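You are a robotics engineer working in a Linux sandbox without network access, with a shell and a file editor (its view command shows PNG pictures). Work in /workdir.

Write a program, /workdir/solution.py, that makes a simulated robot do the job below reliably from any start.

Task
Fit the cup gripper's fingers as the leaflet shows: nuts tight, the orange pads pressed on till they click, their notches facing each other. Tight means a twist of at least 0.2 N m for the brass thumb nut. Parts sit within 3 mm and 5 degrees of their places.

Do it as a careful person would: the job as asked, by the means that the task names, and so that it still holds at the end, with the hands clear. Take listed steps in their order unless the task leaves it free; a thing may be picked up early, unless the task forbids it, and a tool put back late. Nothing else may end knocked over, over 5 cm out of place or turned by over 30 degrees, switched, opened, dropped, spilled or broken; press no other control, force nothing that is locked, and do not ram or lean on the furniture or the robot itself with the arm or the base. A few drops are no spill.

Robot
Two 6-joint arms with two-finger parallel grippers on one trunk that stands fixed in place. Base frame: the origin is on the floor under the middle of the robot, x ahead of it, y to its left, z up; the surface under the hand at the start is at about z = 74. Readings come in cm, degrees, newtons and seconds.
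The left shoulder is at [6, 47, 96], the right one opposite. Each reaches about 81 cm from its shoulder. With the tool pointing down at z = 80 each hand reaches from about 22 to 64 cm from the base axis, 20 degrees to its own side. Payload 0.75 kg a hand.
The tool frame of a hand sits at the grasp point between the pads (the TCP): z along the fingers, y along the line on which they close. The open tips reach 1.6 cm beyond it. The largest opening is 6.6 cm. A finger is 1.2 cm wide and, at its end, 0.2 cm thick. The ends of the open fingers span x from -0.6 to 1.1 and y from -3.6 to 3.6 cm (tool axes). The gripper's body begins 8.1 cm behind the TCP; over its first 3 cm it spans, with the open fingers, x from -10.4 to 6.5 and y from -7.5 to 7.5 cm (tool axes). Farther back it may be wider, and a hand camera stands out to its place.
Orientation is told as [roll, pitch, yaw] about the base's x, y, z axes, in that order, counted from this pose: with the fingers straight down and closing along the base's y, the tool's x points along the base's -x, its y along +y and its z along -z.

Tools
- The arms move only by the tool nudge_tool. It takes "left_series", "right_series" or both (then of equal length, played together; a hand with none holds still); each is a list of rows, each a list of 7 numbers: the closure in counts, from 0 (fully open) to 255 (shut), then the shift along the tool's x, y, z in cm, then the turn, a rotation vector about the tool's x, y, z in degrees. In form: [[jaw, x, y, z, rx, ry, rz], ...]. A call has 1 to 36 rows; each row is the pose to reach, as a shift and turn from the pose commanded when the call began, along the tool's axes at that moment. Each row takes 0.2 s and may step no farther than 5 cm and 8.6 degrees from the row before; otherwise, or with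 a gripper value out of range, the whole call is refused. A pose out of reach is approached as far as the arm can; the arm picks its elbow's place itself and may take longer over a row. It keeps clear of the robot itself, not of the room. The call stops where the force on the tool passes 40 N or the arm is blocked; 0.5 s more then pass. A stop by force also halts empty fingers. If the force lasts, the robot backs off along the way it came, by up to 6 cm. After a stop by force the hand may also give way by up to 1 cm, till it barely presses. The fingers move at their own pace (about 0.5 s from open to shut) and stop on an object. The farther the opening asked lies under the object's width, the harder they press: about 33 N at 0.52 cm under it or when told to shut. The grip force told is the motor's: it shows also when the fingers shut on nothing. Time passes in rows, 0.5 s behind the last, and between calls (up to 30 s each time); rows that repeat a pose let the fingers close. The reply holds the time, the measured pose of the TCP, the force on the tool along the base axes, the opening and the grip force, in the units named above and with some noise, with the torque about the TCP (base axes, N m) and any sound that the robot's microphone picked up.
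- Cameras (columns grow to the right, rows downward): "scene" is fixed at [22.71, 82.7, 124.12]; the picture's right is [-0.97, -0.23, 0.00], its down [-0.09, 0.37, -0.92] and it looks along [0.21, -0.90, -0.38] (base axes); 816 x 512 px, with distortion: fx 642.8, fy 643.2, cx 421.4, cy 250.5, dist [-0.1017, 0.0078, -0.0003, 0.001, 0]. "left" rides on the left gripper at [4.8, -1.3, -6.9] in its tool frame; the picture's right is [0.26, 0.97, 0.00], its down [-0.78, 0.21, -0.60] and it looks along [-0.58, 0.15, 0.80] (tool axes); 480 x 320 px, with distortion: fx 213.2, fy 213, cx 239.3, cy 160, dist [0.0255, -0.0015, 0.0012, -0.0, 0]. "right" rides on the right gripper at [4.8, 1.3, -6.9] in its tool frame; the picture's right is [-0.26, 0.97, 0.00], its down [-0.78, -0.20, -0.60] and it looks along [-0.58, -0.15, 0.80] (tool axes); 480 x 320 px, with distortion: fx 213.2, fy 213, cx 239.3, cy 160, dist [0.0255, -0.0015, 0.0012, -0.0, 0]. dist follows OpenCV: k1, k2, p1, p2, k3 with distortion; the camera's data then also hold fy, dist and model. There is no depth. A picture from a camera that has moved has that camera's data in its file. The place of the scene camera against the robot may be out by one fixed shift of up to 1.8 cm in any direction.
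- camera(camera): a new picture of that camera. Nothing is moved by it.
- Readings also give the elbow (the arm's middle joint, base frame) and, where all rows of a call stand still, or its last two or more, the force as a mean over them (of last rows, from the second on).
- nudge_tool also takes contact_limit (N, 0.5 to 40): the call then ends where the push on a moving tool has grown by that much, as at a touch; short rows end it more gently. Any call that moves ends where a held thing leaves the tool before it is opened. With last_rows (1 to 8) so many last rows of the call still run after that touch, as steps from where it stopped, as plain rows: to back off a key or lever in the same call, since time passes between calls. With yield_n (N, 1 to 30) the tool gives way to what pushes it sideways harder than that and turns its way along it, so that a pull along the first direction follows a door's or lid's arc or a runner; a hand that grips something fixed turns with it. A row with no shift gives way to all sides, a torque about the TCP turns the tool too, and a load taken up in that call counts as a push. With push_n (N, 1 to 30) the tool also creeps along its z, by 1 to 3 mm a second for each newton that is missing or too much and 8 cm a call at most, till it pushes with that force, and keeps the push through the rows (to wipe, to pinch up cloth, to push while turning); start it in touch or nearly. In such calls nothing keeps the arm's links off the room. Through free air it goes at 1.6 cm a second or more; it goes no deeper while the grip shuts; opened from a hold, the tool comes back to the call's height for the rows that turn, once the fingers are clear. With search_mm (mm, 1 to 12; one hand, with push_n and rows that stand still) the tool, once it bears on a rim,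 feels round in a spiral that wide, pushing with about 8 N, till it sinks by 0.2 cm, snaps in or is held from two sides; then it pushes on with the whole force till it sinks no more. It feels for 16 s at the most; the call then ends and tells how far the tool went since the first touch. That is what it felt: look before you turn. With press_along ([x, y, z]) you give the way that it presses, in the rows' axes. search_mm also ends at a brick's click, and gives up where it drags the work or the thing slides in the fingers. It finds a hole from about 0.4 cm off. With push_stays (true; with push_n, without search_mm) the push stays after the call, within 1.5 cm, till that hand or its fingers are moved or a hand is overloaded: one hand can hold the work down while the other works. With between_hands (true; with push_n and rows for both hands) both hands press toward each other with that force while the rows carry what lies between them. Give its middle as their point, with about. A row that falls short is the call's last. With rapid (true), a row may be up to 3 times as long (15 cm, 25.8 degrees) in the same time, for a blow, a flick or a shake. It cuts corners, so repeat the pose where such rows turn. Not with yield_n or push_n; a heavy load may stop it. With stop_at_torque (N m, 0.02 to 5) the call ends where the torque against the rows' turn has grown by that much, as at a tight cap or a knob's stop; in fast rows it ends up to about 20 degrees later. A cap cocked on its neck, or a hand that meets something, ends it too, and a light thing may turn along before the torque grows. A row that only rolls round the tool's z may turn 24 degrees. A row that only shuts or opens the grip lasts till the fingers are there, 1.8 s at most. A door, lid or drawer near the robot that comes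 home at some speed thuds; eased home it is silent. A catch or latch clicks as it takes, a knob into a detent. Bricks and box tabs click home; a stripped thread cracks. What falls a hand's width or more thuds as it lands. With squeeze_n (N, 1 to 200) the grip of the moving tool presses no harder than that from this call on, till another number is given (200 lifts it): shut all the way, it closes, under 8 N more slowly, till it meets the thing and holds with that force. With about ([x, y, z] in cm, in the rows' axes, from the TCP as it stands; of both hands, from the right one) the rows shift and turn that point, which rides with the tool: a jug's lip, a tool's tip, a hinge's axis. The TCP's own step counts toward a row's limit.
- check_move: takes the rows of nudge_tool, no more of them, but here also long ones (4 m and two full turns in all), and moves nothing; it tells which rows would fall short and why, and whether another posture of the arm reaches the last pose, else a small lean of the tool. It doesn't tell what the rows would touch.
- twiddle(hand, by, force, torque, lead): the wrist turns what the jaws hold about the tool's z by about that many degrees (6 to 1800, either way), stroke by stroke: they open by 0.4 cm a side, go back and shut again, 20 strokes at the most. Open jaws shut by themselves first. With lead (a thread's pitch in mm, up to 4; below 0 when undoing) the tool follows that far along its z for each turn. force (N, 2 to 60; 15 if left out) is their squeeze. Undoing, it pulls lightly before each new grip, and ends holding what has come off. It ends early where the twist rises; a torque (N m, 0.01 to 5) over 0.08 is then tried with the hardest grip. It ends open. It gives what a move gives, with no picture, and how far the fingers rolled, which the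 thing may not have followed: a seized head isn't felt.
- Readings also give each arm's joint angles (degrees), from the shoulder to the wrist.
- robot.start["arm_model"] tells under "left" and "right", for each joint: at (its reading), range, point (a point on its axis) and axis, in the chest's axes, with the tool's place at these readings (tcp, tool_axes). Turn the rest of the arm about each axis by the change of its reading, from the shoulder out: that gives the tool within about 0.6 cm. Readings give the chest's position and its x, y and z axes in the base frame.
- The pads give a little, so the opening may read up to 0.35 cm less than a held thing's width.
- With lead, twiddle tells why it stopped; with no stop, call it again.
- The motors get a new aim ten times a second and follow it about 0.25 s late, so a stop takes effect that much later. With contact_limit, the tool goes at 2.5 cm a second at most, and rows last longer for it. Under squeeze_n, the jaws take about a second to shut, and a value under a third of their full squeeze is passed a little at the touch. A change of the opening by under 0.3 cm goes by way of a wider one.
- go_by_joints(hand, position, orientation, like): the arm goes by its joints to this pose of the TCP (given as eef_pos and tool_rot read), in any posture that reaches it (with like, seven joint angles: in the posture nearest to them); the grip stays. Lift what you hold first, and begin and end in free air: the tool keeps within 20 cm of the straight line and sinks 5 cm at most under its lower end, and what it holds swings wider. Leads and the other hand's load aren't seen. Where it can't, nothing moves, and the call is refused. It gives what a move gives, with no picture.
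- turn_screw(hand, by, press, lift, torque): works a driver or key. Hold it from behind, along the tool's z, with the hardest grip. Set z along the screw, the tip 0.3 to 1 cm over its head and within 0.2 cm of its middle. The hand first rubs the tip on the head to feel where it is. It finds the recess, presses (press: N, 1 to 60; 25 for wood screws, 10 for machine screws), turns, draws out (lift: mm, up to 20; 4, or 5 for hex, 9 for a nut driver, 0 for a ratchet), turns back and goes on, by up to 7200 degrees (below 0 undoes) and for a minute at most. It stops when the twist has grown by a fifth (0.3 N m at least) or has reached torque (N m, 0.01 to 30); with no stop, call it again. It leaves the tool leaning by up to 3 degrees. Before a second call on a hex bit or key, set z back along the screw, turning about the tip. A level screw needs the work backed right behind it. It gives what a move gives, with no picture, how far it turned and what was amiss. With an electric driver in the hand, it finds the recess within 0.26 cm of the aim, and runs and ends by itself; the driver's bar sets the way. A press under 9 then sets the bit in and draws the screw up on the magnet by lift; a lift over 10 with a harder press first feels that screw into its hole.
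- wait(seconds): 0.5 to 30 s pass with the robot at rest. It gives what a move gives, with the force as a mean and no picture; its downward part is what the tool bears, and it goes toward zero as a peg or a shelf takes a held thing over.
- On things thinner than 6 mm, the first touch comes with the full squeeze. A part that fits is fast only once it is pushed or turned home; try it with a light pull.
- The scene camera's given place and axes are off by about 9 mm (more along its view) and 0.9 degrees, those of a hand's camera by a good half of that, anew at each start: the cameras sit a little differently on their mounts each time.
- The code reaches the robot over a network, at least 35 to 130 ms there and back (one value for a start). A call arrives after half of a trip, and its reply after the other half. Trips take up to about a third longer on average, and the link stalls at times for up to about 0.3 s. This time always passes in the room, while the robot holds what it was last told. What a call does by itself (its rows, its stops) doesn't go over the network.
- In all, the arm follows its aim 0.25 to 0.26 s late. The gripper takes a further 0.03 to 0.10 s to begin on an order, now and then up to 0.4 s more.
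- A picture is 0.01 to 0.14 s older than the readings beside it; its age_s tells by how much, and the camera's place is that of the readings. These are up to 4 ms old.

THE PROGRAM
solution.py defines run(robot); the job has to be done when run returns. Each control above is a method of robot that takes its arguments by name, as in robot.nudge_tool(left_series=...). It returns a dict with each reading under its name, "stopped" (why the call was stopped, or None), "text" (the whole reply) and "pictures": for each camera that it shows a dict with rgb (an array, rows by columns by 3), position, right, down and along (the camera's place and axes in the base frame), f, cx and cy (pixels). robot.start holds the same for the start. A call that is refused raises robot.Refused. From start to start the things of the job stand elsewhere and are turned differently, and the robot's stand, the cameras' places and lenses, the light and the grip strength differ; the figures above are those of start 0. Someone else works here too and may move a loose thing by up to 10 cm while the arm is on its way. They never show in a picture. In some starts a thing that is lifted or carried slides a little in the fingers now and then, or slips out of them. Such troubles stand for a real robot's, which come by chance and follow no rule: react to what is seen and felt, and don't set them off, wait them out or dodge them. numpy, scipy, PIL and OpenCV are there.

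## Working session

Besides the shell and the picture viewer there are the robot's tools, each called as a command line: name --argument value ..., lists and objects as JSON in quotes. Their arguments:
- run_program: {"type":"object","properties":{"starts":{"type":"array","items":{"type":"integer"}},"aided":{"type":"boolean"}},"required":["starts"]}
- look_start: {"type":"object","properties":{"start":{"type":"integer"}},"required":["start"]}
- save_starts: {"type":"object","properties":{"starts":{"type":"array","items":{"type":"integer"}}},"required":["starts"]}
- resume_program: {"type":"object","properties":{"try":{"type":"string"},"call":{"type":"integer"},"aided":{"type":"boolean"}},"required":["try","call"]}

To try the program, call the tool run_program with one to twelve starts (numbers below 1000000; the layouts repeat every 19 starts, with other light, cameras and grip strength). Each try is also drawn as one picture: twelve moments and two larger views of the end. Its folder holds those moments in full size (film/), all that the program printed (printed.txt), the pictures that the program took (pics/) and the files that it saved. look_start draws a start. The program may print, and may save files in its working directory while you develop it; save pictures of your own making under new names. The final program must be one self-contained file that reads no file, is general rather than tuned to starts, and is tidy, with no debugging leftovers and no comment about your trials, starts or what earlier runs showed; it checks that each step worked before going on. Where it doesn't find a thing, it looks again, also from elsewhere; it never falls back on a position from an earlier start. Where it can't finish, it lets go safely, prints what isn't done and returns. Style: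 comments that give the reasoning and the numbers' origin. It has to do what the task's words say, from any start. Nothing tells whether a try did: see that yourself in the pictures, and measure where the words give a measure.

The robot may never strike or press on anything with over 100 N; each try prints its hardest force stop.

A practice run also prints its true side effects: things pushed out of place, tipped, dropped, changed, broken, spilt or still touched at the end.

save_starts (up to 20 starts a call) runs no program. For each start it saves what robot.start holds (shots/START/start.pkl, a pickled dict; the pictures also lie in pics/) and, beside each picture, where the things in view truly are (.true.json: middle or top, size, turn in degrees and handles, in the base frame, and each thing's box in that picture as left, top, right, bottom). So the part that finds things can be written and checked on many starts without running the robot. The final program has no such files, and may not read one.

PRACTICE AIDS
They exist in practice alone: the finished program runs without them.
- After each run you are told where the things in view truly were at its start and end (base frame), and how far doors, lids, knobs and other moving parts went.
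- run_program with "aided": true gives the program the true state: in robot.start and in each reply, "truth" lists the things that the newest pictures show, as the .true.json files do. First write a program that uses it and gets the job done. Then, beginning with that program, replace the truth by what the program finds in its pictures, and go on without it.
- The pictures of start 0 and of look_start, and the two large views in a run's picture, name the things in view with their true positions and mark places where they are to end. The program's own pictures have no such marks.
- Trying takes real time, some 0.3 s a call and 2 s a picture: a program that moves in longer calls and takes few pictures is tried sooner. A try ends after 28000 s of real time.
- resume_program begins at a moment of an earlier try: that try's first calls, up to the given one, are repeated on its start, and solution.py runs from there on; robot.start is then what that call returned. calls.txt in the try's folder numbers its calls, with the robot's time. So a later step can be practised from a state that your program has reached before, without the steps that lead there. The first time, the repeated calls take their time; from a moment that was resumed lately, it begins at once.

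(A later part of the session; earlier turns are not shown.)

```bash
cd /workdir && cat src/g_grips.py
```

```text
# ------------------------------------------------------------------------------- planning grips

# Where each kind can be pinched: the point, the axis along which the jaws close, the width, and
# how much less deep than usual the fingers reach, which lets them take a lying dowel off the table.
PINCHES = {"dowel": [((0, 0, 3.6), Y, 1.2, 0), ((0, 0, 3.6), Y, 1.2, 0.38)],
           "nut": [((0, 0, 1.1), Y, 2.66, 0)],
           "pad": [((0.3, 0, 1.8), Y, 3.4, 0), ((0.5, 0, 1.5), Z, 3.0, 0)],
           "finger": [((POST_X, 0, 5.3), X, 1.4, 0), ((POST_X, 0, 5.3), Y, 3.2, 0), ((0.8, 0, 0.95), Y, 3.2, 0)]}
# Pinches that will do for getting a part out of a corner, anywhere between two points.
SPARE_PINCHES = {"dowel": [((0, 0, 0.6), (0, 0, 3.8), Y, 1.2), ((0, 0, 2.2), (0, 0, 2.2), Z, DOWEL_LENGTH)],
                 "nut": [((0, 0, 0.8), (0, 0, 1.1), Y, 2.66), ((0, 0, 0.8), (0, 0, 0.8), Z, NUT_HEIGHT)],
                 "pad": [((0.3, 0, 1.2), (0.3, 0, 1.8), Y, 3.4), ((0.5, -1, 1.5), (0.5, 1, 1.5), Z, PAD_HEIGHT),
                         ((0, 1.45, 1.2), (0, 1.45, 1.8), X, 3.0), ((0, -1.45, 1.2), (0, -1.45, 1.8), X, 3.0)],
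                 "finger": [((POST_X, 0, 2.5), (POST_X, 0, 6), X, 1.4), ((POST_X, 0, 1), (POST_X, 0, 6), Y, 3.2),
                            ((POST_X, 0, 7.3), (POST_X, 0, 7.3), X, 0.78), ((POST_X, 0, 7.3), (POST_X, 0, 7.3), Y, 2.0),
                            ((-2.5, 0, 0.8), (4.2, 0, 0.8), Y, 3.2), ((-2, 0, 0.6), (4.2, 0, 0.6), Z, FOOT)]}
AJAR = 1.3  # how much wider than a thing the jaws are opened; the hand may be 0.3 off either way
BACK = 5.0  # from how far back along its own axis the tool comes in
NOTCH = 7.5 * DEG  # the step between the grips that are tried
TURN_ROUND = np.arange(48) * NOTCH

Grips = collections.namedtuple("Grips", "holds widths points costs")
Move = collections.namedtuple("Move", "cost hand thing twin hold width opening point stations squaring")
NO_MOVE = Move(np.inf, *[None] * 9)


@functools.lru_cache(None)
def grips(kind):
    """Tool poses in the thing's frame, from all round each pinch and with the camera on either side.
    The fingers must stay clear of the thing but for their tips."""
    found = []
    for point, axis, width, short in PINCHES[kind]:
        frame = shift(*point) @ {X: spin(Z, np.pi / 2), Y: np.eye(4), Z: spin(X, np.pi / 2)}[axis]
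        angles, rolls = np.meshgrid(TURN_ROUND, (0, np.pi))
        holds = frame @ spin(Y, angles.ravel()) @ spin(Z, rolls.ravel()) @ shift(-TIP_X, 0, -PAD_Z - short)
        clear = np.min([clearance(shape, holds, SHAPES[kind], np.eye(4)) - gap for shape, gap in
                        ((jaws(width + 1), 0.3), (PALMS["left"], 0.8), (PALMS["right"], 0.8))], axis=0)
        found += [(hold, width, point, 2 * short) for hold in holds[clear > 0]]
    return Grips(*map(np.array, zip(*found)))


def twins(kind, pose):
    """Changes of a thing's frame that come to the same; a round thing's first has its y level."""
    if kind not in ROUND:
        return np.eye(4)[None]
    turns = spin(Z, np.arctan2(pose[2, 1], pose[2, 0]) + np.arange(0, 360, 15) * DEG)
    lies = kind == "dowel" and pose[2, 2] < 0.5  # then either end will do
    return np.vstack([turns, turns @ shift(z=DOWEL_LENGTH) @ spin(Y, np.pi)]) if lies else turns


def cheapest(moves):
    return min(moves, key=lambda move: move.cost)


class Planner:
    """Finds the cheapest way to bring a part to its seat. A cost of about 1 is a comfortable grip.

    Each arm reaches only some of the table and of the seats, and a grip that suits the one place
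    may not suit the other. The part is then set down at a station on the table and gripped anew.
    """

    RELAY = 3.0  # the cost of setting a part down and picking it up again, besides the two poses

    def __init__(self, cell):
        self.cell, self.map = cell, cell.map
        self.caprice = 0.0  # random costs, raised after failures so that another grip gets its turn
        self.cleared = collections.Counter()  # how often a part was to be taken out of another's way

    def effort(self, hand, tools):
        """How awkward the tool poses are for an arm and its camera; infinite out of its reach."""
        joints = self.map.joints(hand, tools)
        spare = np.minimum(joints - JOINT_LOW, JOINT_HIGH - joints).min(-1)
        lean = np.arccos(-tools[..., 2, 2].clip(-1, 1))
        view = np.arccos(-(tools @ self.map.frames[hand, "mount"])[..., 2, 2].clip(-1, 1))
        cost = (np.maximum(1 - spare / (20 * DEG), 0) + (lean / (45 * DEG)) ** 2
                + (np.maximum(view - 45 * DEG, 0) / (30 * DEG)) ** 2 + 0.1 * abs(joints[..., 5]))
        return np.where(spare > 0, cost, np.inf)

    def costs(self, hand, thing, tools, widths, rise, wanted=True, lenient=False):
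        """The costs of tool poses, given as a row for each grip. The jaws have to close level, the
        hand has to be clear on its way in, and in reach up to rise above. A plan that is already
        under way is judged leniently."""
        costs, give = np.full(tools.shape[:2], np.inf), 0.2 * lenient
        live = ((abs(tools[..., 2, 1]) < 0.12) | lenient) & (tools[..., 2, 2] < give - 0.4) & np.reshape(wanted, (-1, 1))
        costs[live] = np.maximum(self.effort(hand, tools[live]), self.effort(hand, shift(z=rise - 5 * give) @ tools[live]))
        for width, back in itertools.product(set(widths), (0, BACK + 1)):
            live = np.isfinite(costs) & (widths == width)[:, None]
            if live.any():
                poses = tools[live] @ shift(z=-back)
                tips = self.cell.gaps(jaws(width + AJAR), poses, [thing], TABLE - 0.1)  # they may brush the table
                palm = self.cell.gaps(PALMS[hand], poses, [thing])
                clear = (tips > 0.1 - give) & (palm > 0.6 - give) & np.isfinite(self.effort(hand, poses))
                costs[live] += np.where(clear, np.maximum(0.7 - tips, 0) + np.maximum(2 - palm, 0), np.inf)
        return costs

    def at(self, hand, thing, pose, rise):
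        """For each grip, the least cost of having a thing at a pose."""
        holds, widths, _, extra = grips(thing.kind)
        tools = pose @ twins(thing.kind, pose)[None] @ holds[:, None]
        return self.costs(hand, thing, tools, widths, rise).min(1) + extra

    def pick_up(self, hand, thing, onward, stations):
        """The best first move with a hand, given what each grip costs from there on, and where it leads."""
        (holds, widths, points, extra), pose = grips(thing.kind), self.map.pose(thing)
        changes = twins(thing.kind, pose)
        costs = self.costs(hand, thing, pose @ changes[None] @ holds[:, None], widths, 2.5, np.isfinite(onward))
        costs += (onward + extra + self.caprice * self.cell.random.random(len(holds)))[:, None]
        grip, twin = np.unravel_index(costs.argmin(), costs.shape)
        return Move(costs[grip, twin], hand, thing, changes[twin], holds[grip], widths[grip], widths[grip] + AJAR,
                    points[grip], stations[grip], np.zeros(3))

    def room(self, hand, thing, tools, opening):
        """The least gap that the hand has to other things, at each tool pose and on the way to it."""
        return np.min([self.cell.gaps(shape, tools @ shift(z=-back), [thing], floor) for back in (0, 2.5, BACK)
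                       for shape, floor in ((jaws(opening), TABLE - 0.4), (PALMS[hand], TABLE))], axis=0)

    def askew(self, hand, thing, first, last, axis, width):
        """The roomiest grip near a pinch with the jaws up to 35 degrees out of square. Many are drawn
        at random, and the best ones varied further."""
        pose, random, opening = self.map.pose(thing), self.cell.random, width + 1.5 * AJAR
        pinches = invert(pose) @ hanging(*random.uniform((-np.pi, 0, -np.pi), (np.pi, 65 * DEG, np.pi), (50000, 3)).T)
        pinches[:, :3, 3], move = np.linspace(first, last, len(pinches)), NO_MOVE
        for step in (0.3, 0.2, 0.1, 0.05):
            points, closing, holds = pinches[:, :3, 3], pinches[:, :3, 1], pinches @ shift(-TIP_X, 0, -PAD_Z)
            square = unit(closing * ((1, 1, 0) if thing.kind in ROUND and axis == Y else np.eye(3)[axis]))
            skew = np.arccos((closing * square).sum(1).clip(0, 1))
            live = np.flatnonzero(skew < 35 * DEG)
            live = live[within_reach(self.map.joints(hand, pose @ holds[live]))]
            # Both fingertips have to pass the part when open, and to come to lie well on it when shut.
            across = (width / 2 - 0.3) / np.cos(skew[live, None]) * closing[live]
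            live = live[np.maximum(*[thing.shape.distance(points[live] + way) for way in (across, -across)]) < -0.22]
            live = random.permutation(live[jaws(opening).lowest(pose @ holds[live]) > TABLE - 0.4])[:3000]
            live = live[clearance(jaws(opening), holds[live], thing.shape, np.eye(4)) > 0.25]
            if not len(live):
                break
            room = self.room(hand, thing, pose @ holds[live], opening)
            costs = skew[live] - np.minimum(room, 1.2) + 10 * (room < 0.2)
            best, live = live[costs.argmin()], live[np.argsort(costs)[:30]]
            if costs.min() < 5:
                squaring = skew[best] * unit(np.cross(square[best], closing[best]))
                move = Move(costs.min(), hand, thing, np.eye(4), holds[best], width, opening, points[best], None, squaring)
            jitter = random.normal(0, step, (20 * len(live), 6)) * (1, 0, 1, 0.3, 0.3, 0.3)
            pinches = np.vstack([pinches[live], pinches[live.repeat(20)] @ twist(jitter)])
        return move

    def stations(self, thing, faces):
        """Poses for setting a thing down on the faces, turned all ways, on four roomy spots between
        the robot and the body."""
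        x = self.map.middle(self.cell.body)[0]
        spots, chosen = table_grid(x - 22, x - 9, -22, 22, 1.5), []
        room = np.min([shape.distance(place(invert(pose), spots + UP)) for shape, pose in self.cell.standing([thing])], axis=0)
        merits = np.minimum(room, 9) - 0.15 * abs(spots[:, 1]) - 0.15 * np.maximum(spots[:, 0] - 33, 0)
        for _ in range(4):
            chosen.append(spots[merits.argmax()])
            merits[length(spots - chosen[-1]) < 6] = -np.inf
        poses = np.array([shift(*spot) @ spin(Z, turn * DEG) @ face for spot in chosen for face in faces
                          for turn in ([0] if thing.kind in ROUND and abs(face[2, 2]) > 0.9 else range(0, 360, 30))])
        gaps = self.cell.gaps(thing.shape, poses, [thing], 0)
        return poses[gaps >= min(1.2, gaps.max())]

    def relays(self, thing):
        """The stations, and for each hand what each grip costs at each of them. A thing only gets
        laid on another face while it isn't upright."""
        upright = self.map.pose(thing)[2, 2] > 0.9 or thing.kind == "dowel"
        stations = self.stations(thing, rests(thing.kind)[:1 if upright else None])
        return stations, {hand: np.array([self.at(hand, thing, pose, 2.5) for pose in stations]) for hand in HANDS}

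    def direct(self, thing, finish, stations=None):
        """The best move straight to a seat, or to the stations; finish holds each hand's costs there."""
        return cheapest(self.pick_up(hand, thing, costs, [stations] * len(costs)) for hand, costs in finish.items())

    def roundabout(self, thing, finish):
        """The first move of the best way by up to three stations, found backwards from the seat."""
        (stations, there), onward = self.relays(thing), dict(finish)
        leads = {hand: np.full(len(finish[hand]), -1) for hand in HANDS}
        for _ in range(3):
            values = self.RELAY + np.min([(there[hand] + onward[hand]).min(1) for hand in HANDS], axis=0)
            for hand in HANDS:
                via = there[hand] + values[:, None]
                leads[hand] = np.where(via.min(0) < onward[hand], via.argmin(0), leads[hand])
                onward[hand] = np.minimum(via.min(0), onward[hand])
        return cheapest(self.pick_up(hand, thing, onward[hand], [stations[[i]] if i >= 0 else None for i in leads[hand]])
                        for hand in HANDS)

    def cornered(self, thing):
        return np.isinf(self.direct(thing, dict.fromkeys(HANDS, np.zeros(len(grips(thing.kind).holds)))).cost)

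    def fetch(self, thing):
        """The best move that merely gets a part out to where it is easy to grip; a square one if there is any."""
        stations, there = self.relays(thing)
        ease = np.min([costs.min(1) for costs in there.values()], axis=0)
        easy = ease <= ease.min() + 0.7
        move = self.direct(thing, {hand: costs[easy].min(0) for hand, costs in there.items()}, stations[easy])
        if np.isinf(move.cost):
            move = cheapest(self.askew(hand, thing, *pinch) for hand in HANDS for pinch in SPARE_PINCHES[thing.kind])
        return move._replace(stations=stations[easy])

    def moves(self, things, seats, rise):
        """Yields moves and the sides that they are for, the best first. Cornered parts are fetched while
        there is most room. The parts are shared out between the free seats so as to need fewest
        relays, and the harder seat is served first. In the last resort, parts in the way are cleared."""
        yield from ((self.fetch(thing), None) for thing in things if self.cornered(thing))
        finishes = {(thing, side): {hand: self.at(hand, thing, seat, rise) for hand in HANDS}
                    for thing in things for side, seat in seats.items()}
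        moves = {pair: self.direct(pair[0], finish) for pair, finish in finishes.items()}
        sides = sorted(seats, key=lambda side: -min(costs.min() for costs in finishes[things[0], side].values()))
        order = min(itertools.permutations(things), key=lambda order: sum(
            min(moves[pair].cost, 3 * self.RELAY) for pair in zip(order, sides)))
        for pair in itertools.product(order, sides):
            easy = moves[pair].cost < min(costs.min() for costs in finishes[pair].values()) + self.RELAY + 2
            yield moves[pair] if easy else self.roundabout(pair[0], finishes[pair]), pair[1]
        yield from ((self.fetch(thing), None) for thing in things if not self.cornered(thing))
        for thing, other in itertools.product(things, self.cell.loose()):
            gap = clearance(thing.shape, self.map.pose(thing)[None], other.shape, self.map.pose(other), 6.0)[0]
            if other not in things and self.cleared[other] < 2 and gap < 6:
                self.cleared[other] += 1
                yield self.fetch(other), None

    def plan(self, things, seats, rise):
        for move, side in self.moves(things, seats, rise):
            if np.isfinite(move.cost):
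                return move, side
        raise Trouble("no %s can be brought to its place" % things[0].kind)

    def best_pose(self, thing, poses, rise):
        """The pose, or twin of one, that is best for a thing as it truly sits in the hand; None if none will do."""
        poses = np.vstack([pose @ twins(thing.kind, pose) for pose in poses])
        width = np.array([self.cell.arms[thing.holder].opening])
        costs = self.costs(thing.holder, thing, poses[None] @ invert(self.map.frames[thing]), width, rise, lenient=True)[0]
        return poses[costs.argmin()] if np.isfinite(costs.min()) else None

    def landing(self, thing, planned):
        """Where to set down what is held: as planned; else upright, on another face, or as it hangs."""
        faces, hangs = rests(thing.kind), spin(Y, np.pi) @ twist(untwist(self.map.frames[thing]) * (0, 0, 0, 1, 1, 1))
        others = (self.stations(thing, group) for group in (faces[:1], faces[1:], [resting(thing.kind, hangs)]))
        for stations in itertools.chain([planned], others):
            if stations is not None and (pose := self.best_pose(thing, stations, 2.5)) is not None:
                return pose
        raise Trouble("the %s can't be set down as it is held" % thing.kind)

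    def swing(self, nut, seat):
        """The hand for the longest clockwise turn of a nut, and its tool poses in the seat's frame,
        a notch apart. It leans as far as it must to reach; leaning makes the whole arm swing."""
        holds, widths, _, _ = grips("nut")
        chosen = (holds[:, 2, 2] < -0.6) & (holds[:, 0, 2] > -0.01)
        tools = spin(Z, -TURN_ROUND)[None] @ holds[chosen, None]
        best = (-np.inf,)
        for hand in HANDS:
            costs = self.costs(hand, nut, seat @ tools, widths[chosen], 1.0)
            for row, fine in zip(tools, np.isfinite(costs)):
                for first in np.flatnonzero(fine & ~np.roll(fine, 1)):
                    count = np.roll(fine, -first).argmin()
                    merit = count * NOTCH - 1.5 * np.arccos(-row[0, 2, 2].clip(-1, 1))
                    if count >= 8 and merit > best[0]:
                        best = merit, hand, np.roll(row, -first, 0)[1:min(count - 1, 42)]
        if len(best) == 1:
            raise Trouble("no hand has room to turn the nut")
        return best[1:]
```

```bash
cd /workdir && cat src/h_job.py
```

```text
# -------------------------------------------------------------------------------------- the job

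SIDES = (1, -1)  # along the body's rail

# Heights of a part over its seat: where it can first touch, below which it can't fall off any more,
# and where it stops sliding. The nut slides down the stud's plain end to the start of the thread.
Way = collections.namedtuple("Way", "mouth safe end")
WAYS = {"dowel": Way(1.6, 0.8, 0.0), "finger": Way(3.35, 2.0, 0.0), "nut": Way(2.15, 1.25, 0.85), "pad": Way(1.45, 0.6, 0.0)}
PITCH, THREAD_TURNS = 0.125, 6  # the stud is M8, and its thread takes the nut down by 0.75
TWIST = 0.2  # N m, from the task
SNUG = 0.15  # N m; more than a running nut takes, and less than the jaws slip at


class Job:
    def __init__(self, robot):
        self.cell = Cell(robot)
        self.map, self.arms, self.planner = self.cell.map, self.cell.arms, Planner(self.cell)
        self.done = []  # (kind, side)
        self.doubts = []  # what could not be checked
        self.searches, self.turns = collections.Counter(), collections.Counter()

    def fitted(self, kind, side):
        return next((thing for thing in self.cell.things(kind) if thing.side == side), None)

    def seat(self, kind, side):
        """A part's place as the leaflet shows it: the fingers' posts and the pads' notches face inwards."""
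        if kind == "pad":
            return self.map.pose(self.fitted("finger", side)) @ shift(POST_X - SOCKET_X, 0, POST_TOP)
        finger = self.map.pose(self.cell.body) @ spin(Z, side * np.pi / 2) @ shift(HOLE_Y - DOWEL_HOLE_X, 0, JAW_TOP)
        return finger @ {"dowel": shift(DOWEL_HOLE_X, 0, -HOLE_DEPTH), "finger": np.eye(4), "nut": shift(STUD_HOLE_X, 0, FOOT)}[kind]

    def offset(self, thing, pose):
        """How far a thing is beside a pose, how far above it, and how far it is turned from it."""
        way = untwist(invert(pose) @ self.map.pose(thing))
        tilt = np.arccos(min(pose[:3, 2] @ self.map.pose(thing)[:3, 2], 1))
        return length(way[:2]), way[2], tilt if thing.kind in ROUND else length(way[3:])

    # ---- picking up

    def sight(self, hand, thing):
        """Makes sure that a thing is where the map has it, if need be from elsewhere. Returns the first picture."""
        picture = self.cell.look(hand)
        if not thing.sight and not self.cell.confirm(thing):
            self.cell.forget(thing)
            raise Trouble("the %s is not where it was" % thing.kind)
        return picture

    def watch(self, hand, thing):
        """Looks again on the way in: someone may have moved the thing, or one beside it."""
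        self.cell.look(hand)
        gone = [other for other in self.map.things if other.kind in STOCK and not other.side and other.sight is False
                and length(self.map.middle(other) - self.map.middle(thing)) < 14]
        if gone:
            self.draw_back(hand)
            for other in gone:
                if not self.cell.confirm(other):
                    self.cell.forget(other)
            raise Trouble("something may have been moved")

    def pick(self, move):
        cell, hand, thing, arm = self.cell, move.hand, move.thing, self.arms[move.hand]

        def aim(back):
            return self.map.pose(thing) @ move.twin @ move.hold @ shift(z=-back)

        def room():
            return self.planner.room(hand, thing, aim(0)[None], move.opening)[0]

        self.map.target, planned = thing, room()
        if arm.opening < move.opening or planned < 1.5:
            arm.set_jaws(move.opening)
        cell.go(hand, aim(BACK))
        self.map.loosen(thing, 0.1, 0.02, 0.1 * DEG, 1 * DEG)
        if self.map.rethink(thing, [self.sight(hand, thing)], 6):
            raise Trouble("the %s lies another way round" % thing.kind)
        if room() < min(planned - 0.3, 0.4):
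            raise Trouble("the %s has been moved" % thing.kind)
        if length(cell.tool(hand)[:3, 3] - aim(BACK)[:3, 3]) > 2:
            cell.go(hand, aim(BACK))
        if abs(arm.opening - move.opening) > 0.2:
            arm.set_jaws(move.opening)
        cell.straight(hand, aim(3))
        self.watch(hand, thing)
        for _ in range(3):
            cell.straight(hand, aim(0), 0.7)
            self.watch(hand, thing)
            if (abs(place(invert(aim(0)), cell.tool(hand)[None, :3, 3])[0]) < (0.17, 0.25, 0.2)).all():
                break
        arm.set_jaws(0)
        self.map.moved(hand, arm.joints)
        skew, pivot = length(move.squaring), shift(*move.point)
        if not -0.45 < arm.opening - move.width < 0.25 + 2.5 * skew:  # the pads give by up to 0.35
            raise Trouble("the grip on the %s missed" % thing.kind)
        # The jaws centre the part, and square it up by some share that the next picture will tell.
        half = np.r_[0, 0, 0, move.squaring / 2]
        held = invert(cell.tool(hand)) @ self.map.pose(thing) @ move.twin @ pivot @ twist(half) @ invert(pivot)
        held[1, 3] -= place(held, [move.point])[0, 1]
        self.map.put_in_hand(thing, hand, held, 0.1 + skew / 2, 1 * DEG + skew / 4)
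        self.map.admit(thing, pivot, np.outer(half, half))
        self.lift(thing)
        self.check_hold(thing)

    def lift(self, thing):
        """Raises what is held straight up, as a hole or a stud needs; under the body there is no room for that."""
        hand = thing.holder
        under = self.planner.room(hand, thing, shift(z=[2.5]) @ self.cell.tool(hand), self.arms[hand].opening)[0] < 0.1
        for up, back in ((0.3, 0.0), (0.0, BACK)) if under else ((2.5, 0.0), (1.0, 2.0)):
            self.draw_back(hand, up, back)

    def still_held(self, thing):
        """Finds a part in the fingers anew, since it may have slid."""
        self.map.loosen_held(thing, 0.04, 0.2 * DEG)
        self.cell.look(thing.holder)
        return thing.sight is not False

    def check_hold(self, thing):
        if not self.still_held(thing):
            self.map.loosen_held(thing, 0.6, 20 * DEG)
            if not self.still_held(thing):
                raise Trouble("the %s is not in the fingers as it was" % thing.kind)

    # ---- setting down

    def aim(self, thing, pose, height):
        return shift(z=height) @ pose @ invert(self.map.frames[thing])

    def draw_back(self, hand, up=1.0, back=BACK):
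        """Moves a hand up, and back along its own axis, as far as it reaches."""
        for share in (1, 0.6, 0.3):
            tool = shift(z=share * up) @ self.cell.tool(hand) @ shift(z=-share * back)
            if within_reach(self.map.joints(hand, tool), SLACK):
                return self.cell.straight(hand, tool)

    def let_go(self, thing, pose, *looseness):
        hand, arm = thing.holder, self.arms[thing.holder]
        arm.set_jaws(arm.opening + AJAR)
        self.map.put(thing, pose, *looseness)
        self.draw_back(hand)
        self.sight(hand, thing)

    def set_down(self, thing, stations=None):
        """Lowers a thing until the table bears it."""
        hand, pose = thing.holder, self.planner.landing(thing, stations)
        self.cell.go(hand, self.aim(thing, pose, 3.0))
        self.still_held(thing)
        self.cell.straight(hand, self.aim(thing, pose, 0.7))
        self.cell.straight(hand, self.aim(thing, pose, -0.45), 0.25, free=False)
        self.arms[hand].relax()
        self.let_go(thing, pose, 0.25, 0.03, 0.3 * DEG, 3 * DEG)

    def slide_home(self, thing, goal, end):
        """Lowers a part by steps. The arm is a spring of about 8 N a centimetre, so falling short
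        means a touch; the part is then stirred in ever wider circles until it drops in."""
        stalls = 0
        while stalls < 3 and (height := self.offset(thing, goal())[1]) > end + 0.25:
            depth = max(height - (0.65 if stalls else 0.8), end - 0.5)
            if stalls:
                share = np.linspace(0, 1, 25)
                radius, angle = 0.25 * stalls * np.sin(np.pi * share), 4 * np.pi * share
                tools = shift(radius * np.cos(angle), radius * np.sin(angle)) @ self.aim(thing, goal(), depth)
            else:
                tools = self.aim(thing, goal(), np.linspace(height, depth, 4)[1:])
            self.cell.trace(thing.holder, tools, free=False)
            stalls = stalls + 1 if self.offset(thing, goal())[1] > height - 0.25 else 0

    def snap_on(self, pad, goal):
        """Presses a pad on, with 7 to 22 N, until it clicks."""
        for depth in (0.9, 1.5, 2.1, 2.8):
            self.cell.trace(pad.holder, self.aim(pad, goal(), np.array([0.4, 0.2, 0]) - depth), free=False)
            if self.arms[pad.holder].heard_click():
                return True
        return False

    def insert(self, thing, side):
        """Lines a part up over its seat, with both in the same picture, and puts it on."""
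        cell, hand, kind, way = self.cell, thing.holder, thing.kind, WAYS[thing.kind]
        pose = self.planner.best_pose(thing, [self.seat(kind, side)], way.mouth + 1)
        if pose is None:
            raise Trouble("the %s can't be put on as it is held" % kind)
        turn = invert(self.seat(kind, side)) @ pose

        def goal():
            return self.seat(kind, side) @ turn

        cell.go(hand, self.aim(thing, goal(), way.mouth + 1) @ shift(z=-BACK + 1))
        for _ in range(3):
            self.check_hold(thing)
            for tries, height in enumerate((1.0, 0.6, 0.45, 0.45)):
                cell.straight(hand, self.aim(thing, goal(), way.mouth + height), 0.7)
                self.check_hold(thing)
                if tries and self.offset(thing, goal())[0] < 0.1:
                    break
            self.arms[hand].sounds = ""
            self.slide_home(thing, goal, way.end)
            self.still_held(thing)
            height = self.offset(thing, goal())[1]
            if height < way.safe and (kind != "pad" or self.snap_on(thing, goal)):
                break
            cell.straight(hand, shift(z=way.mouth + 1 - height) @ cell.tool(hand), 0.5)
        else:
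            raise Trouble("the %s doesn't go on" % kind)
        if kind != "pad":  # a pad's catch opens at the least pull, so the jaws leave it while they still press
            self.arms[hand].relax()
        self.let_go(thing, shift(z=way.end) @ goal(), 0.07, 0.05, 0.7 * DEG, 1 * DEG)
        if kind == "pad":
            if not self.arms[hand].heard_click():
                raise Trouble("the pad has come loose again")
        # What was carried all the way down stays there; what is let go higher up has to be seen to drop.
        elif not (height < way.end + 0.3 and self.sits(thing, side) or self.inspect(thing, side)):
            raise Trouble("the %s doesn't sit right" % kind)
        thing.side = side

    def sits(self, thing, side, height=None):
        """Whether the map has a part within the task's limits of its seat."""
        beside, above, turned = self.offset(thing, self.seat(thing.kind, side))
        return beside < 0.3 and -0.4 < above < (WAYS[thing.kind].end if height is None else height) + 0.3 and turned < 5 * DEG

    def inspect(self, thing, side, height=None):
        """Measures a part on its seat afresh, from two sides."""
        self.map.loosen(thing, 0.1, 0.4, 1.5 * DEG, 1.5 * DEG)
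        return self.cell.confirm(thing, 2) and self.sits(thing, side, height)

    # ---- tightening

    def stroke(self, nut, hand, tools, torque, fast):
        """Grips a nut, turns it through the tool poses while sinking with the thread, lets go and
        turns back. Returns whether the twist grew by the torque, and how many turns were made."""
        cell, arm, width = self.cell, self.arms[hand], grips("nut").widths[0]
        turns = np.arange(len(tools)) * NOTCH / (2 * np.pi)
        # The rows are as long as keeps the wrist, 21 cm up the tool, under 1.5 cm a row.
        skip = int(np.clip(1.5 / (21 * length(tools[0, :2, 2]) + 0.1) / NOTCH, 1, 3))
        step = min(skip, 2) if fast else 1

        def height():
            return max(self.offset(nut, self.seat("nut", nut.side))[1], 0)

        def poses(sinking):
            return shift(z=np.maximum(height() - sinking, 0)) @ self.seat("nut", nut.side) @ tools

        for _ in range(3):
            if length(cell.tool(hand)[:3, 3] - poses(0)[0, :3, 3]) > 0.2:
                cell.straight(hand, poses(0)[0], 0.7)
        arm.set_jaws(0)
        if abs(arm.opening - width + 0.1) > 0.35:
            raise Trouble("the grip on the nut missed")
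        down = poses(PITCH * turns)
        stopped = cell.trace(hand, down[step::step], turn=(step + 0.1) * NOTCH, free=False, rapid=step > 1, stop_at_torque=torque)
        if not stopped:
            arm.relax()
        reached = length(untwist(invert(down) @ cell.tool(hand))[:, 3:]).argmin()
        arm.set_jaws(width + AJAR)
        self.map.frames[nut] = shift(z=-min(PITCH * turns[reached], height())) @ self.map.frames[nut]
        self.map.loosen(nut, 0.02, 0.1, 0, 0)
        cell.trace(hand, poses(0)[np.r_[reached:0:-skip, 0]], turn=(skip + 0.1) * NOTCH, rapid=skip > 1)
        cell.look(hand)
        return stopped, turns[reached]

    def tighten(self, nut):
        """Runs a nut down, pulls it up in short strokes, and then tries whether it bears the twist."""
        seat = self.seat("nut", nut.side)
        hand, tools = self.planner.swing(nut, seat)
        short = tools[:6]  # jaws that slip round for longer would walk off the nut
        self.map.target = None
        self.cell.go(hand, seat @ shift(z=self.offset(nut, seat)[1]) @ tools[0] @ shift(z=-BACK))
        self.arms[hand].set_jaws(grips("nut").widths[0] + AJAR)
        self.cell.look(hand)
        for _ in range(3):
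            stopped = False
            while not stopped and self.turns[nut.side] < THREAD_TURNS + 2:
                stopped, turns = self.stroke(nut, hand, tools, SNUG, fast=True)
                self.turns[nut.side] += max(turns, 0.1)
            for _ in range(4):
                self.stroke(nut, hand, short, 2 * TWIST, fast=False)
            if firm := any(self.stroke(nut, hand, short, TWIST, fast=False)[0] for _ in range(3)):
                break
        self.draw_back(hand)
        self.sight(hand, nut)
        if not (self.sits(nut, nut.side, 0) or self.inspect(nut, nut.side, 0)):
            self.turns[nut.side] = 0
            raise Trouble("the nut is not down")
        if not firm:
            self.doubts.append("the jaws slip on a nut before they feel %g N m" % TWIST)

    # ---- the whole

    def restock(self, needed):
        """Looks for all that is missing, since it could be in the way; twice, unless it is needed now.
        A part that was lost over a seat may have dropped on to it."""
        for side in SIDES:
            if needed in self.cell.missing() and needed in self.cell.last_seen and (needed, side) not in self.done:
                seat, thing = shift(z=WAYS[needed].end) @ self.seat(needed, side), Thing(needed)
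                if length((self.cell.last_seen[needed] - place(seat, [thing.shape.middle])[0])[:2]) < 2:
                    self.map.put(thing, seat, 0.1, 0.4, 1.5 * DEG, 1.5 * DEG)
                    if not self.cell.confirm(thing, 2):
                        self.map.things.remove(thing)
        in_vain = {kind for kind in STOCK if kind != needed and self.searches[kind] >= 2}
        for _ in range(sum(STOCK.values())):  # one search may show that something else has gone too
            kind = next((kind for kind in self.cell.missing() if kind not in in_vain), None)
            if kind and not self.cell.find(kind):
                in_vain.add(kind)
                self.searches[kind] += 1

    def advance(self, kind):
        """Makes one move towards having both parts of a kind fitted."""
        self.restock(kind)
        for side in SIDES:
            if (kind, side) in self.done:
                continue
            for thing in self.cell.things(kind):
                if kind != "pad" and not self.fitted(kind, side) and self.sits(thing, side):  # a pad has to be pressed on
                    thing.side = side
            if self.fitted(kind, side):
                if kind == "nut":
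                    self.tighten(self.fitted(kind, side))
                return self.done.append((kind, side))
        loose = [thing for thing in self.cell.things(kind) if not thing.side]
        if not loose:
            raise Trouble("no %s is to be found" % kind)
        seats = {side: self.seat(kind, side) for side in SIDES if (kind, side) not in self.done}
        move, side = self.planner.plan(loose, seats, WAYS[kind].mouth + 1)
        self.pick(move)
        if move.stations is None:
            self.insert(move.thing, side)
        else:
            self.set_down(move.thing, move.stations)

    def free_hands(self):
        """After trouble: whatever is still held goes back on the table, and the hands draw back."""
        for hand, arm in self.arms.items():
            thing = self.cell.held(hand)
            if thing and arm.opening < EMPTY:
                self.cell.forget(thing)
            elif thing:
                self.lift(thing)
                self.set_down(thing)
            if arm.closure == 255:
                arm.relax()
                arm.set_jaws(arm.opening + AJAR)
            if self.cell.hand_gaps(hand, self.cell.tool(hand)[None])[0, 0] < 2:
                self.draw_back(hand)

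    def work(self):
        self.cell.take_stock()
        for kind in STEPS:
            failures = moves = 0
            while any((kind, side) not in self.done for side in SIDES):
                self.planner.caprice, moves = 0.5 * failures, moves + 1
                try:
                    self.free_hands() if failures else None
                    self.advance(kind)
                except Trouble as trouble:
                    failures += 1
                    print("Trying again, since", trouble)
                    if failures > 10:
                        raise
                if moves > 30:
                    raise Trouble("the %ss don't get any nearer to their places" % kind)

    def finish(self):
        for action in (self.free_hands, *[functools.partial(self.cell.park, hand) for hand in HANDS]):
            try:
                action()
            except Trouble as trouble:
                print("While clearing away:", trouble)
        left = ["%s (%s)" % (kind, "left" if side > 0 else "right") for kind in STEPS for side in SIDES
                if (kind, side) not in self.done]
        print("Not done: " + ", ".join(left) if left else "Done: dowels and fingers seated, nuts tightened, pads clicked on.")
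        for doubt in self.doubts:
            print("Not sure:", doubt)


def run(robot):
    job = Job(robot)
    try:
        job.work()
    except Trouble as trouble:
        print("Giving up, since", trouble)
    job.finish()
```

```bash
cd /workdir && cat dev/t_over.py dev/audit.py dev/ed.py; python3 dev/t_over.py 030; ls runs | tail -15; ls runs/030* | head -30
```

```text
import sys,glob,re,pickle,numpy as np
rows=[]
for d in sorted(sum([glob.glob('/workdir/runs/%s_*'%a) for a in sys.argv[1:]],[])):
    try: R=pickle.load(open(d+'/rec.pkl','rb'))
    except Exception: continue
    y0=None; st=[]
    for l in open(d+'/log.txt'):
        m=re.search(r'= inserted nut.*TRUE \[[^]]*\] (\S+)',l)
        if m: y0=float(m[1]); st=[]
        m=re.search(r'= swing \w+ lean (\d+)',l)
        if m: lean=int(m[1])
        m=re.search(r'^\[(\d+).*stroke ([\d.]+) (True|False) (\d+) deg \[\(([\d.]+), (-?[\d.]+)\)',l)
        if m and y0 is not None and (m[2]!='0.15' or m[3]=='True'):
            n=int(m[1]); G=max(o[h+'_grasp_force'] for _,k,o in R[n-5:n] for h in('left','right') if h+'_grasp_force' in o)
            st.append('%s%.0f'%({'0.15':'s','0.4':'','0.2':'t'}[m[2]]+('!' if m[3]=='True' and m[2]=='0.4' else ''),-((float(m[6])-y0+180)%360-180)))
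        if '= tightened' in l and st: rows.append((G,d.split('_')[-1][5:],lean,' '.join(st))); y0=None
for r in sorted(rows): print('%.0fN s%s L%d %s'%r,end=' | ')
# per try: snaps heard, tightening evidence, largest forces, troubles
import sys,glob,re,pickle
import numpy as np
for d in sorted(glob.glob('/workdir/runs/%s_*'%sys.argv[1])):
    L=open(d+'/log.txt').read().split('\n'); R=pickle.load(open(d+'/rec.pkl','rb'))
    heard=[str(o['heard']) for n,k,o in R if o.get('heard')]
    out=[]; cur=None
    for l in L:
        if '= tighten ' in l: cur=[]
        m=re.search(r'stroke ([\d.]+) (True|False) (\d+) deg \[(.*)\]',l)
        if m and cur is not None: cur.append((float(m[1]),m[2][0],re.findall(r'\(([\d.]+), (-?[\d.]+)\)',m[4])))
        if '= tightened' in l:
            i=max(i for i,c in enumerate(cur) if c[0]==.15); y=[float(c[2][0][1]) for c in cur[i:] if c[2]]
            out.append(''.join(c[1] for c in cur[i:])+(' %+.0f'%((y[-1]-y[0]+180)%360-180) if y else ''))
    F=max(np.linalg.norm(o[h+'_ft_force']) for n,k,o in R for h in('left','right') if h+'_ft_force' in o)
    G=max(o[h+'_grasp_force'] for n,k,o in R for h in('left','right') if h+'_grasp_force' in o)
    print(d.split('_')[-1],'snaps',sum('snap' in h for h in heard),'other',[h[:25] for h in heard if 'snap' not in h],'nuts',out,'Fmax %.0f grip %.0f'%(F,G),L[-2].split('] ')[-1])
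def edit(p,*pairs):
    s=open(p).read()
    for a,b in zip(pairs[::2],pairs[1::2]):
        assert s.count(a)==1,(p,s.count(a),a); s=s.replace(a,b)
    open(p,'w').write(s)
21N s67 L30 s12 17 17 17 17 t17 | 21N s67 L0 s16 16 16 16 16 t16 | 24N s65 L23 s28 30 30 31 33 t33 | 24N s65 L30 s9 15 16 16 16 t17 | 32N s72 L0 s26 34 34 34 35 t35 | 32N s72 L15 s32 37 37 38 38 t38 | 32N s60 L15 s2 !21 22 !22 23 t23 | 32N s73 L30 s11 !23 !24 24 !24 t26 | 33N s61 L8 s10 !21 21 !22 22 t22 | 33N s68 L38 s13 23 23 23 23 t23 | 33N s59 L0 s18 21 21 22 22 t22 | 33N s57 L15 s11 !21 22 22 !23 t23 | 33N s64 L15 s70 79 79 80 80 t80 | 33N s73 L23 s18 23 23 23 24 t24 | 33N s57 L0 s14 !21 22 !22 22 t22 | 33N s68 L0 s19 21 !21 !22 !22 t22 | 33N s61 L38 s16 !22 !23 23 24 t24 | 33N s64 L30 s11 21 21 21 21 t21 | 34N s60 L0 s74 80 !80 80 !80 t80 | 34N s59 L0 s10 22 !22 22 22 t22 | 028_start52
028_start56
029_start41
029_start47
029_start51
030_start57
030_start59
030_start60
030_start61
030_start64
030_start65
030_start67
030_start68
030_start72
030_start73
runs/030_start57:
calls.txt
film
film.png
fit_000_scene.jpg
fit_003_left.jpg
fit_005_left.jpg
fit_007_left.jpg
fit_009_left.jpg
fit_011_left.jpg
fit_013_left.jpg
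fit_015_left.jpg
fit_017_left.jpg
fit_020_right.jpg
fit_022_right.jpg
fit_024_right.jpg
fit_026_right.jpg
fit_028_right.jpg
fit_031_left.jpg
fit_033_left.jpg
fit_035_left.jpg
fit_038_left.jpg
fit_040_left.jpg
fit_044_left.jpg
fit_046_left.jpg
fit_048_left.jpg
fit_050_left.jpg
fit_052_left.jpg
fit_054_left.jpg
fit_058_left.jpg
```

```bash
cd /workdir && cat dev/hooks.py; cat dev/t_tq.py; cat dev/sum.sh; df -h /workdir /tmp | head; python3 -m pyflakes --version; python3 -m pylint --version
```

```text
# ======== development hooks (not in the final program)
import pickle, time, traceback, sys, json, warnings, builtins
warnings.filterwarnings('ignore','Gimbal')
np.set_printoptions(suppress=True,linewidth=220,precision=2)
LIMIT=2200; CPU=800; LOG=open('log.txt','w'); REC=[]; FITS=[]; T0=time.time(); NOW={'t':0,'n':0,'truth':{}}
def log(*a):
    builtins.print('[%d %.0f]'%(NOW['n'],NOW['t']),*a,file=LOG,flush=True)
def print(*a):
    log('!!',*a)
    if sys.exc_info()[0]: log('!! at',' < '.join(f.name for f in traceback.extract_tb(sys.exc_info()[2])[::-1]))
    builtins.print(*a)
class Spy:
    def __init__(s,r): s.r=r; s.start=r.start; s.Refused=r.Refused; NOW['truth']=r.start.get('truth')
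    def __getattr__(s,name):
        def call(**kw):
            o=getattr(s.r,name)(**kw); NOW['n']+=1; NOW['t']=o.get('time_s',NOW['t'])
            if NOW['t']>LIMIT or time.process_time()>CPU: raise SystemExit('time limit')
            if o.get('truth'):
                NOW['truth']=o['truth']
                for nm in {x['name'] for x in o['truth']}:
                    L=[x for x in o['truth'] if x['name']==nm]
                    if len(L)>1: SEEN[nm]=L
            REC.append((name,kw,{k:v for k,v in o.items() if k!='pictures'}))
            extra=[l for l in o['text'].split('\n') if l and not l.startswith(('time_s','left_','right_','chest','left joints','right joints','truth'))]
            if name!='camera':
                h=kw.get('hand') or ('left' if 'left_series' in kw else 'right')
                log('  ',name[:5],h[0],len(kw.get(h+'_series',[])),{k[:5]:v for k,v in kw.items() if 'series' not in k and k!='hand'} or '',o.get(h+'_eef_pos'),'F',o.get(h+'_ft_force'),'M',o.get(h+'_moment'),'w',o.get(h+'_grip_width'),*extra,*([o['stopped']] if o['stopped'] and not any(o['stopped'] in e for e in extra) else []))
            elif o.get('heard'): log('   heard',o['heard'])
            return o
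        return call
def dots(im,uv,col,s):
    for u in uv: cv2.circle(im,(int(round((u[0]+.5)*s*4-2)),int(round((u[1]+.5)*s*4-2))),3,col,-1,cv2.LINE_AA,2)
_fit=Map.fit
def _logfit(self,p,t,*a,**k):
    f=_fit(self,p,t,*a,**k); f.kind=(t.kind.upper() if t is self.target else t.kind) if t else 'jaws'; FITS.append(f); return f
Map.fit=_logfit
_study=Map.study
def _logstudy(self,camera,*a,**k):
    NOW['pic']=a[0]; NOW['opening']=a[1] if len(a)>1 else None
    FITS.clear(); p=_study(self,camera,*a,**k); s=2; p.raw=a[0]; p.opening=NOW['opening']
    log('  pic',camera[0],' '.join('%s:%d/%.2f/%.1f/%.1f'%(f.kind[:2],f.count,f.match,f.blur,f.surprise) for f in FITS if f.match and (f.kind.isupper() or f.kind=='body' or not f.good)))
    im=cv2.resize(np.uint8(p.raw['rgb'])[...,::-1],None,fx=s,fy=s,interpolation=cv2.INTER_CUBIC)
    for f in FITS:
        if f.match and f.kind!='jaws': dots(im,f.pixels[f.hits],(0,255,0),s); dots(im,f.pixels[~f.hits],(0,0,255),s)
    cv2.imwrite('fit_%03d_%s.jpg'%(NOW['n'],camera),im); return p
Map.study=_logstudy
def deg(R): return np.degrees(Rotation.from_matrix(R[:3,:3]).as_euler('xyz'))
NAMES={'dowel':'steel dowel','finger':'gripper finger','nut':'brass thumb nut','pad':'finger pad','block':'dowel block'}
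def tell(m,t):
    c=m.middle(t); tr=[x for x in NOW['truth'] or [] if x['name']==NAMES.get(t.kind)]; x=min(tr,key=lambda x:length(c-x['centre'])) if tr else None
    return '%s %s %s %s'%(t.kind,t.holder or '',c,deg(m.pose(t)).round(1))+(' TRUE %s %s %s'%(x['centre'],x['yaw'],x['tilt']) if x and length(c-x['centre'])<5 else '')
def show(m):
    for t in m.things: log('   ',tell(m,t))
class Pk(pickle.Pickler):
    def persistent_id(s,o):
        if isinstance(o,Spy): return ('robot',)
        if isinstance(o,type) and globals().get(o.__name__) is o: return ('g',o.__name__)
        if isinstance(o,Shape): return next((('s',k) for k,v in SHAPES.items() if v is o),None)
        if isinstance(o,np.ndarray) and o.size>100000: return ('none',)
def load_job(path,robot):
    class U(pickle.Unpickler):
        def persistent_load(s,p): return robot if p[0]=='robot' else globals()[p[1]] if p[0]=='g' else SHAPES[p[1]] if p[0]=='s' else None
    NOW['n'],job=U(open(path,'rb')).load(); return job
def wrap(cls,name,before=None,after=None):
    f=getattr(cls,name)
    def g(self,*a,**k):
        if before: before(self,*a,**k)
        r=f(self,*a,**k)
        if after: after(self,r,*a,**k)
        return r
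    setattr(cls,name,g)
def _lean(T): return np.degrees(np.arccos(-T[2,2].clip(-1,1)))
def _save(j,kind): Pk(open('state_%03d.pkl'%NOW['n'],'wb')).dump((NOW['n'],j)); log('== advance',kind,'cpu %.0f'%time.process_time())
wrap(Job,'advance',_save)
wrap(Cell,'take_stock',None,lambda c,r:show(c.map))
wrap(Cell,'find',lambda c,k:log('= find',k),lambda c,r,k:log('= found',tell(c.map,c.things(k)[-1])) if r else log('= notfound',k,[(x['centre'],x['yaw'],x['tilt']) for x in SEEN.get(NAMES[k],[])]))
wrap(Cell,'forget',lambda c,t:log('= forget',tell(c.map,t)))
wrap(Map,'rethink',None,lambda m,r,t,*a:r and log('= rethink',tell(m,t)))
SEEN={}
wrap(Cell,'confirm',None,lambda c,r,t,*a:log('= confirm',r,tell(c.map,t)))
def _searched(c,r,k,pics,spots,*a,**kw):
    log('  search',k,'%.2f'%r[0],None if r[1] is None else (place(r[1],[SHAPES[k].middle])[0],r[1][2,:3]))
    if NOW['n']>40: pickle.dump(dict(kind=k,pics=[(p.camera,p.raw,p.pose,p.opening,p.robot_parts[0][1]) for p in pics],spots=spots,others=[(o.kind,c.map.pose(o)) for o in c.map.things],truth=SEEN.get(NAMES[k]),now=NOW['truth']),open('search_%03d.pkl'%NOW['n'],'wb'))
wrap(Cell,'search',None,_searched)
wrap(Job,'pick',lambda j,m:log('= pick',m.hand,tell(j.map,m.thing),'cost %.1f'%m.cost,'pinch',m.point,m.width,'lean %.0f'%_lean(j.map.pose(m.thing)@m.twin@m.hold),'skew %.0f'%(length(m.squaring)/DEG),'station',None if m.stations is None else m.stations[0,:3,3]))
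wrap(Job,'still_held',None,lambda j,r,t:log('    held',tell(j.map,t),'in hand',place(j.map.frames[t],[t.shape.middle])[0],j.map.frames[t][:3,2]))
wrap(Job,'insert',lambda j,t,s:log('= insert',t.kind,j.seat(t.kind,s)[:3,3]),lambda j,r,t,s:log('= inserted',tell(j.map,t),np.array(j.offset(t,j.seat(t.kind,s)))*[1,1,1/DEG]))
wrap(Job,'set_down',lambda j,t,*s:log('= set_down',t.kind),lambda j,r,t,*s:log('= set',tell(j.map,t)))
wrap(Job,'slide_home',lambda j,t,g,e:log('    slide from',np.array(j.offset(t,g()))*[1,1,1/DEG]),lambda j,r,t,g,e:log('    slid to',np.array(j.offset(t,g()))*[1,1,1/DEG]))
wrap(Job,'tighten',lambda j,t:log('= tighten',tell(j.map,t)),lambda j,r,t:log('= tightened',tell(j.map,t),j.offset(t,j.seat('nut',t.side))[1]))
wrap(Planner,'swing',None,lambda p,r,*a:log('= swing',r[0],'lean %.0f'%_lean(r[1][0]),len(r[1])*7.5))
wrap(Job,'stroke',None,lambda j,r,n,h,T,tq,fast:log('    stroke',tq,r[0],'%.0f deg'%(r[1]*360),[(t['centre'][2],t['yaw']) for t in NOW['truth'] or [] if 'nut' in t['name'] and length(j.map.middle(n)-t['centre'])<4]))
wrap(Job,'inspect',None,lambda j,r,t,s,*a:log('= inspect',r,tell(j.map,t),np.array(j.offset(t,j.seat(t.kind,s)))*[1,1,1/DEG]))
DUMP=[]
_chk=Map.check
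def chk(self,p,t):
    if t is self.target and p.camera!='scene':
        e,eff=self.in_view(p,t); back=invert(self.camera(p))
        DUMP.append(dict(n=NOW['n'],rgb=NOW['pic'],kind=t.kind,held=t.holder,expected=e,spread=eff@self.spread@eff.T,mount=self.frames[p.camera,'mount'],opening=NOW['opening'],others=[(o.kind,back@self.pose(o)) for o in self.things if o is not t],truth=NOW['truth'],camera=self.camera(p)))
    _chk(self,p,t)
RESUME=None
_run=run
def run(robot):
    robot=Spy(robot)
    try:
        if RESUME:
            job=load_job(RESUME,robot); Cell.take_stock=lambda c:None; Job.__init__=lambda j,r:vars(j).update(vars(job))
        _run(robot)
    except BaseException: log(traceback.format_exc()); builtins.print(traceback.format_exc()[-300:])
    finally: pickle.dump(REC,open('rec.pkl','wb')); log('real %.0f s cpu %.0f s mem %d'%(time.time()-T0,time.process_time(),__import__('resource').getrusage(0).ru_maxrss//1024))
import sys,glob,pickle,numpy as np
for d in sorted(sum([glob.glob('/workdir/runs/%s_*'%a) for a in sys.argv[1:]],[])):
    R=pickle.load(open(d+'/rec.pkl','rb')); G=max(o[h+'_grasp_force'] for n,k,o in R for h in('left','right') if h+'_grasp_force' in o); out=[]; free=[]; last=None
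    for i,(n,k,o) in enumerate(R):
        if 'stop_at_torque' in k:
            h='left' if 'left_series' in k else 'right'; m=o[h+'_moment'][2]; tq=k['stop_at_torque']
            if tq==.15 and not o['stopped']:
                if last!=.15 or not free: free=[]; out.append('|')
                free.append(m)
            else:
                if last==.15 and tq==.15: out.append('free %.2f'%np.median(free))
                out.append('%.2f%s'%(m,'T' if o['stopped'] else ''))
            last=tq
    print(d.split('_')[-1],'%.0fN'%G,' '.join(out))
#!/bin/bash
# sum.sh run_start [first last] : compact story of a run
awk -v a=${2:-0} -v b=${3:-9999} '{n=substr($1,2)+0} (n>=a && n<=b)' /workdir/runs/$1/log.txt | grep -E "\] (= (${PAT:-DROP|pick|found|notfound|forget|rethink|inserted|inspect})|!! [^a]|real)" | sed -E 's/ +/ /g; s/pinch \[[^]]*\]//; s/station None/SEAT/; s/station .*/st/; s/skew 0 //; s/^\[([0-9]+) [0-9]+\] =?/\1/; s/\[ /[/g; s/([0-9]\.[0-9])[0-9]/\1/g; s/Trying again, since//' | cut -c1-${W:-150}
Filesystem      Size  Used Avail Use% Mounted on
/dev/vda        252G  6.2G   75G   8% /
/dev/vda        252G  6.2G   75G   8% /
python3.13: No module named pyflakes
python3.13: No module named pylint
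```

```bash
cd /workdir && for d in runs/02[4-9]_* runs/030_*; do if [ -f $d/printed.txt ]; then n=$(grep -c . $d/printed.txt); echo "$(basename $d): $(sed 's/Trying again, since //; s/Done: dowels.*/OK/' $d/printed.txt | cut -c1-60 | tr '\n' ';' | cut -c1-260)"; fi; done
```

```text
024_start0: stopped in row 1 (left hand): the held thing left the tool; ;stopped in row 2 (left hand): the held thing left the tool; ;the pad is not where it was;OK;
024_start11: something may have been moved;OK;
024_start12: OK;
024_start15: something may have been moved;OK;
024_start2: OK;
024_start4: stopped in row 3 (left hand): the held thing left the tool; ;OK;
024_start7: stopped in row 18 (left hand): the held thing left the tool;;something may have been moved;OK;
024_start8: OK;
025_start15: lay: stopped in row 7 (left hand): the force on the tool pas;the finger is not where it was;stopped in row 24 (right hand): the held thing left the tool;something may have been moved;stopped in row 3 (right hand): the held thing left the tool;;the pad doesn't 
025_start2: OK;
025_start8: OK;
026_start20: dropped on purpose;dropped on purpose;dropped on purpose;dropped on purpose;something may have been moved;something may have been moved;something may have been moved;ol(**{self.hand + "_series": rows}, **options));              ~~~~~~~~~~~~~~~~~~~~~^^^^^^^^^^^
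026_start22: dropped on purpose;the pad is not where it was;dropped on purpose;dropped on purpose;dropped on purpose;something may have been moved;something may have been moved;something may have been moved;Giving up, since the dowels don't get any nearer to their pl;Not d
026_start24: dropped on purpose;dropped on purpose;no finger is to be found;something may have been moved;dropped on purpose;dropped on purpose;ol(**{self.hand + "_series": rows}, **options));              ~~~~~~~~~~~~~~~~~~~~~^^^^^^^^^^^^^^^^^^^^^^^^^;  File "solution.py"
026_start25: dropped on purpose;the dowel has been moved;
026_start28: dropped on purpose;something may have been moved;the grip on the dowel missed;the grip on the dowel missed;something may have been moved;dropped on purpose;dropped on purpose;Giving up, since the dowels don't get any nearer to their pl;Not done: dowel (right),
026_start32: dropped on purpose;dropped on purpose;dropped on purpose;dropped on purpose;dropped on purpose;ol(**{self.hand + "_series": rows}, **options));              ~~~~~~~~~~~~~~~~~~~~~^^^^^^^^^^^^^^^^^^^^^^^^^;  File "solution.py", line 1991, in call;    if NOW['t']
026_start35: dropped on purpose;dropped on purpose;stopped in row 9 (left hand): the held thing left the tool; ;dropped on purpose;the finger has slipped out;the finger has slipped out;Giving up, since the dowels don't get any nearer to their pl;Not done: dowel (right), fi
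026_start37: dropped on purpose;no clear way for the right hand;no clear way for the right hand;no clear way for the right hand;no clear way for the right hand;no clear way for the right hand;dropped on purpose;dropped on purpose;dropped on purpose;no clear way for the lef
027_start43: the dowel has slipped out;something may have been moved;OK;
027_start48: OK;
027_start54: the nut is not where it was;OK;
027_start55: the pad is not where it was;OK;
028_start39: OK;
028_start41: OK;
028_start44: OK;
028_start47: something may have been moved;the nut is not in the fingers as it was;stopped in row 1 (right hand): the held thing left the tool;;OK;
028_start50: OK;
028_start51: OK;
028_start52: OK;
028_start56: OK;
029_start41: (h); log('= X pulled %.1f'%up,arm.sounds,zt(j,pad),'rose %.2;                                                            ;KeyError: 'right_ft_force';;
029_start47: OK;
029_start51: something may have been moved;OK;
030_start57: OK;
030_start59: OK;
030_start60: OK;
030_start61: OK;
030_start64: OK;
030_start65: OK;
030_start67: something may have been moved;OK;
030_start68: the dowel is not where it was;the pad is not where it was;OK;
030_start72: OK;
030_start73: OK;
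```

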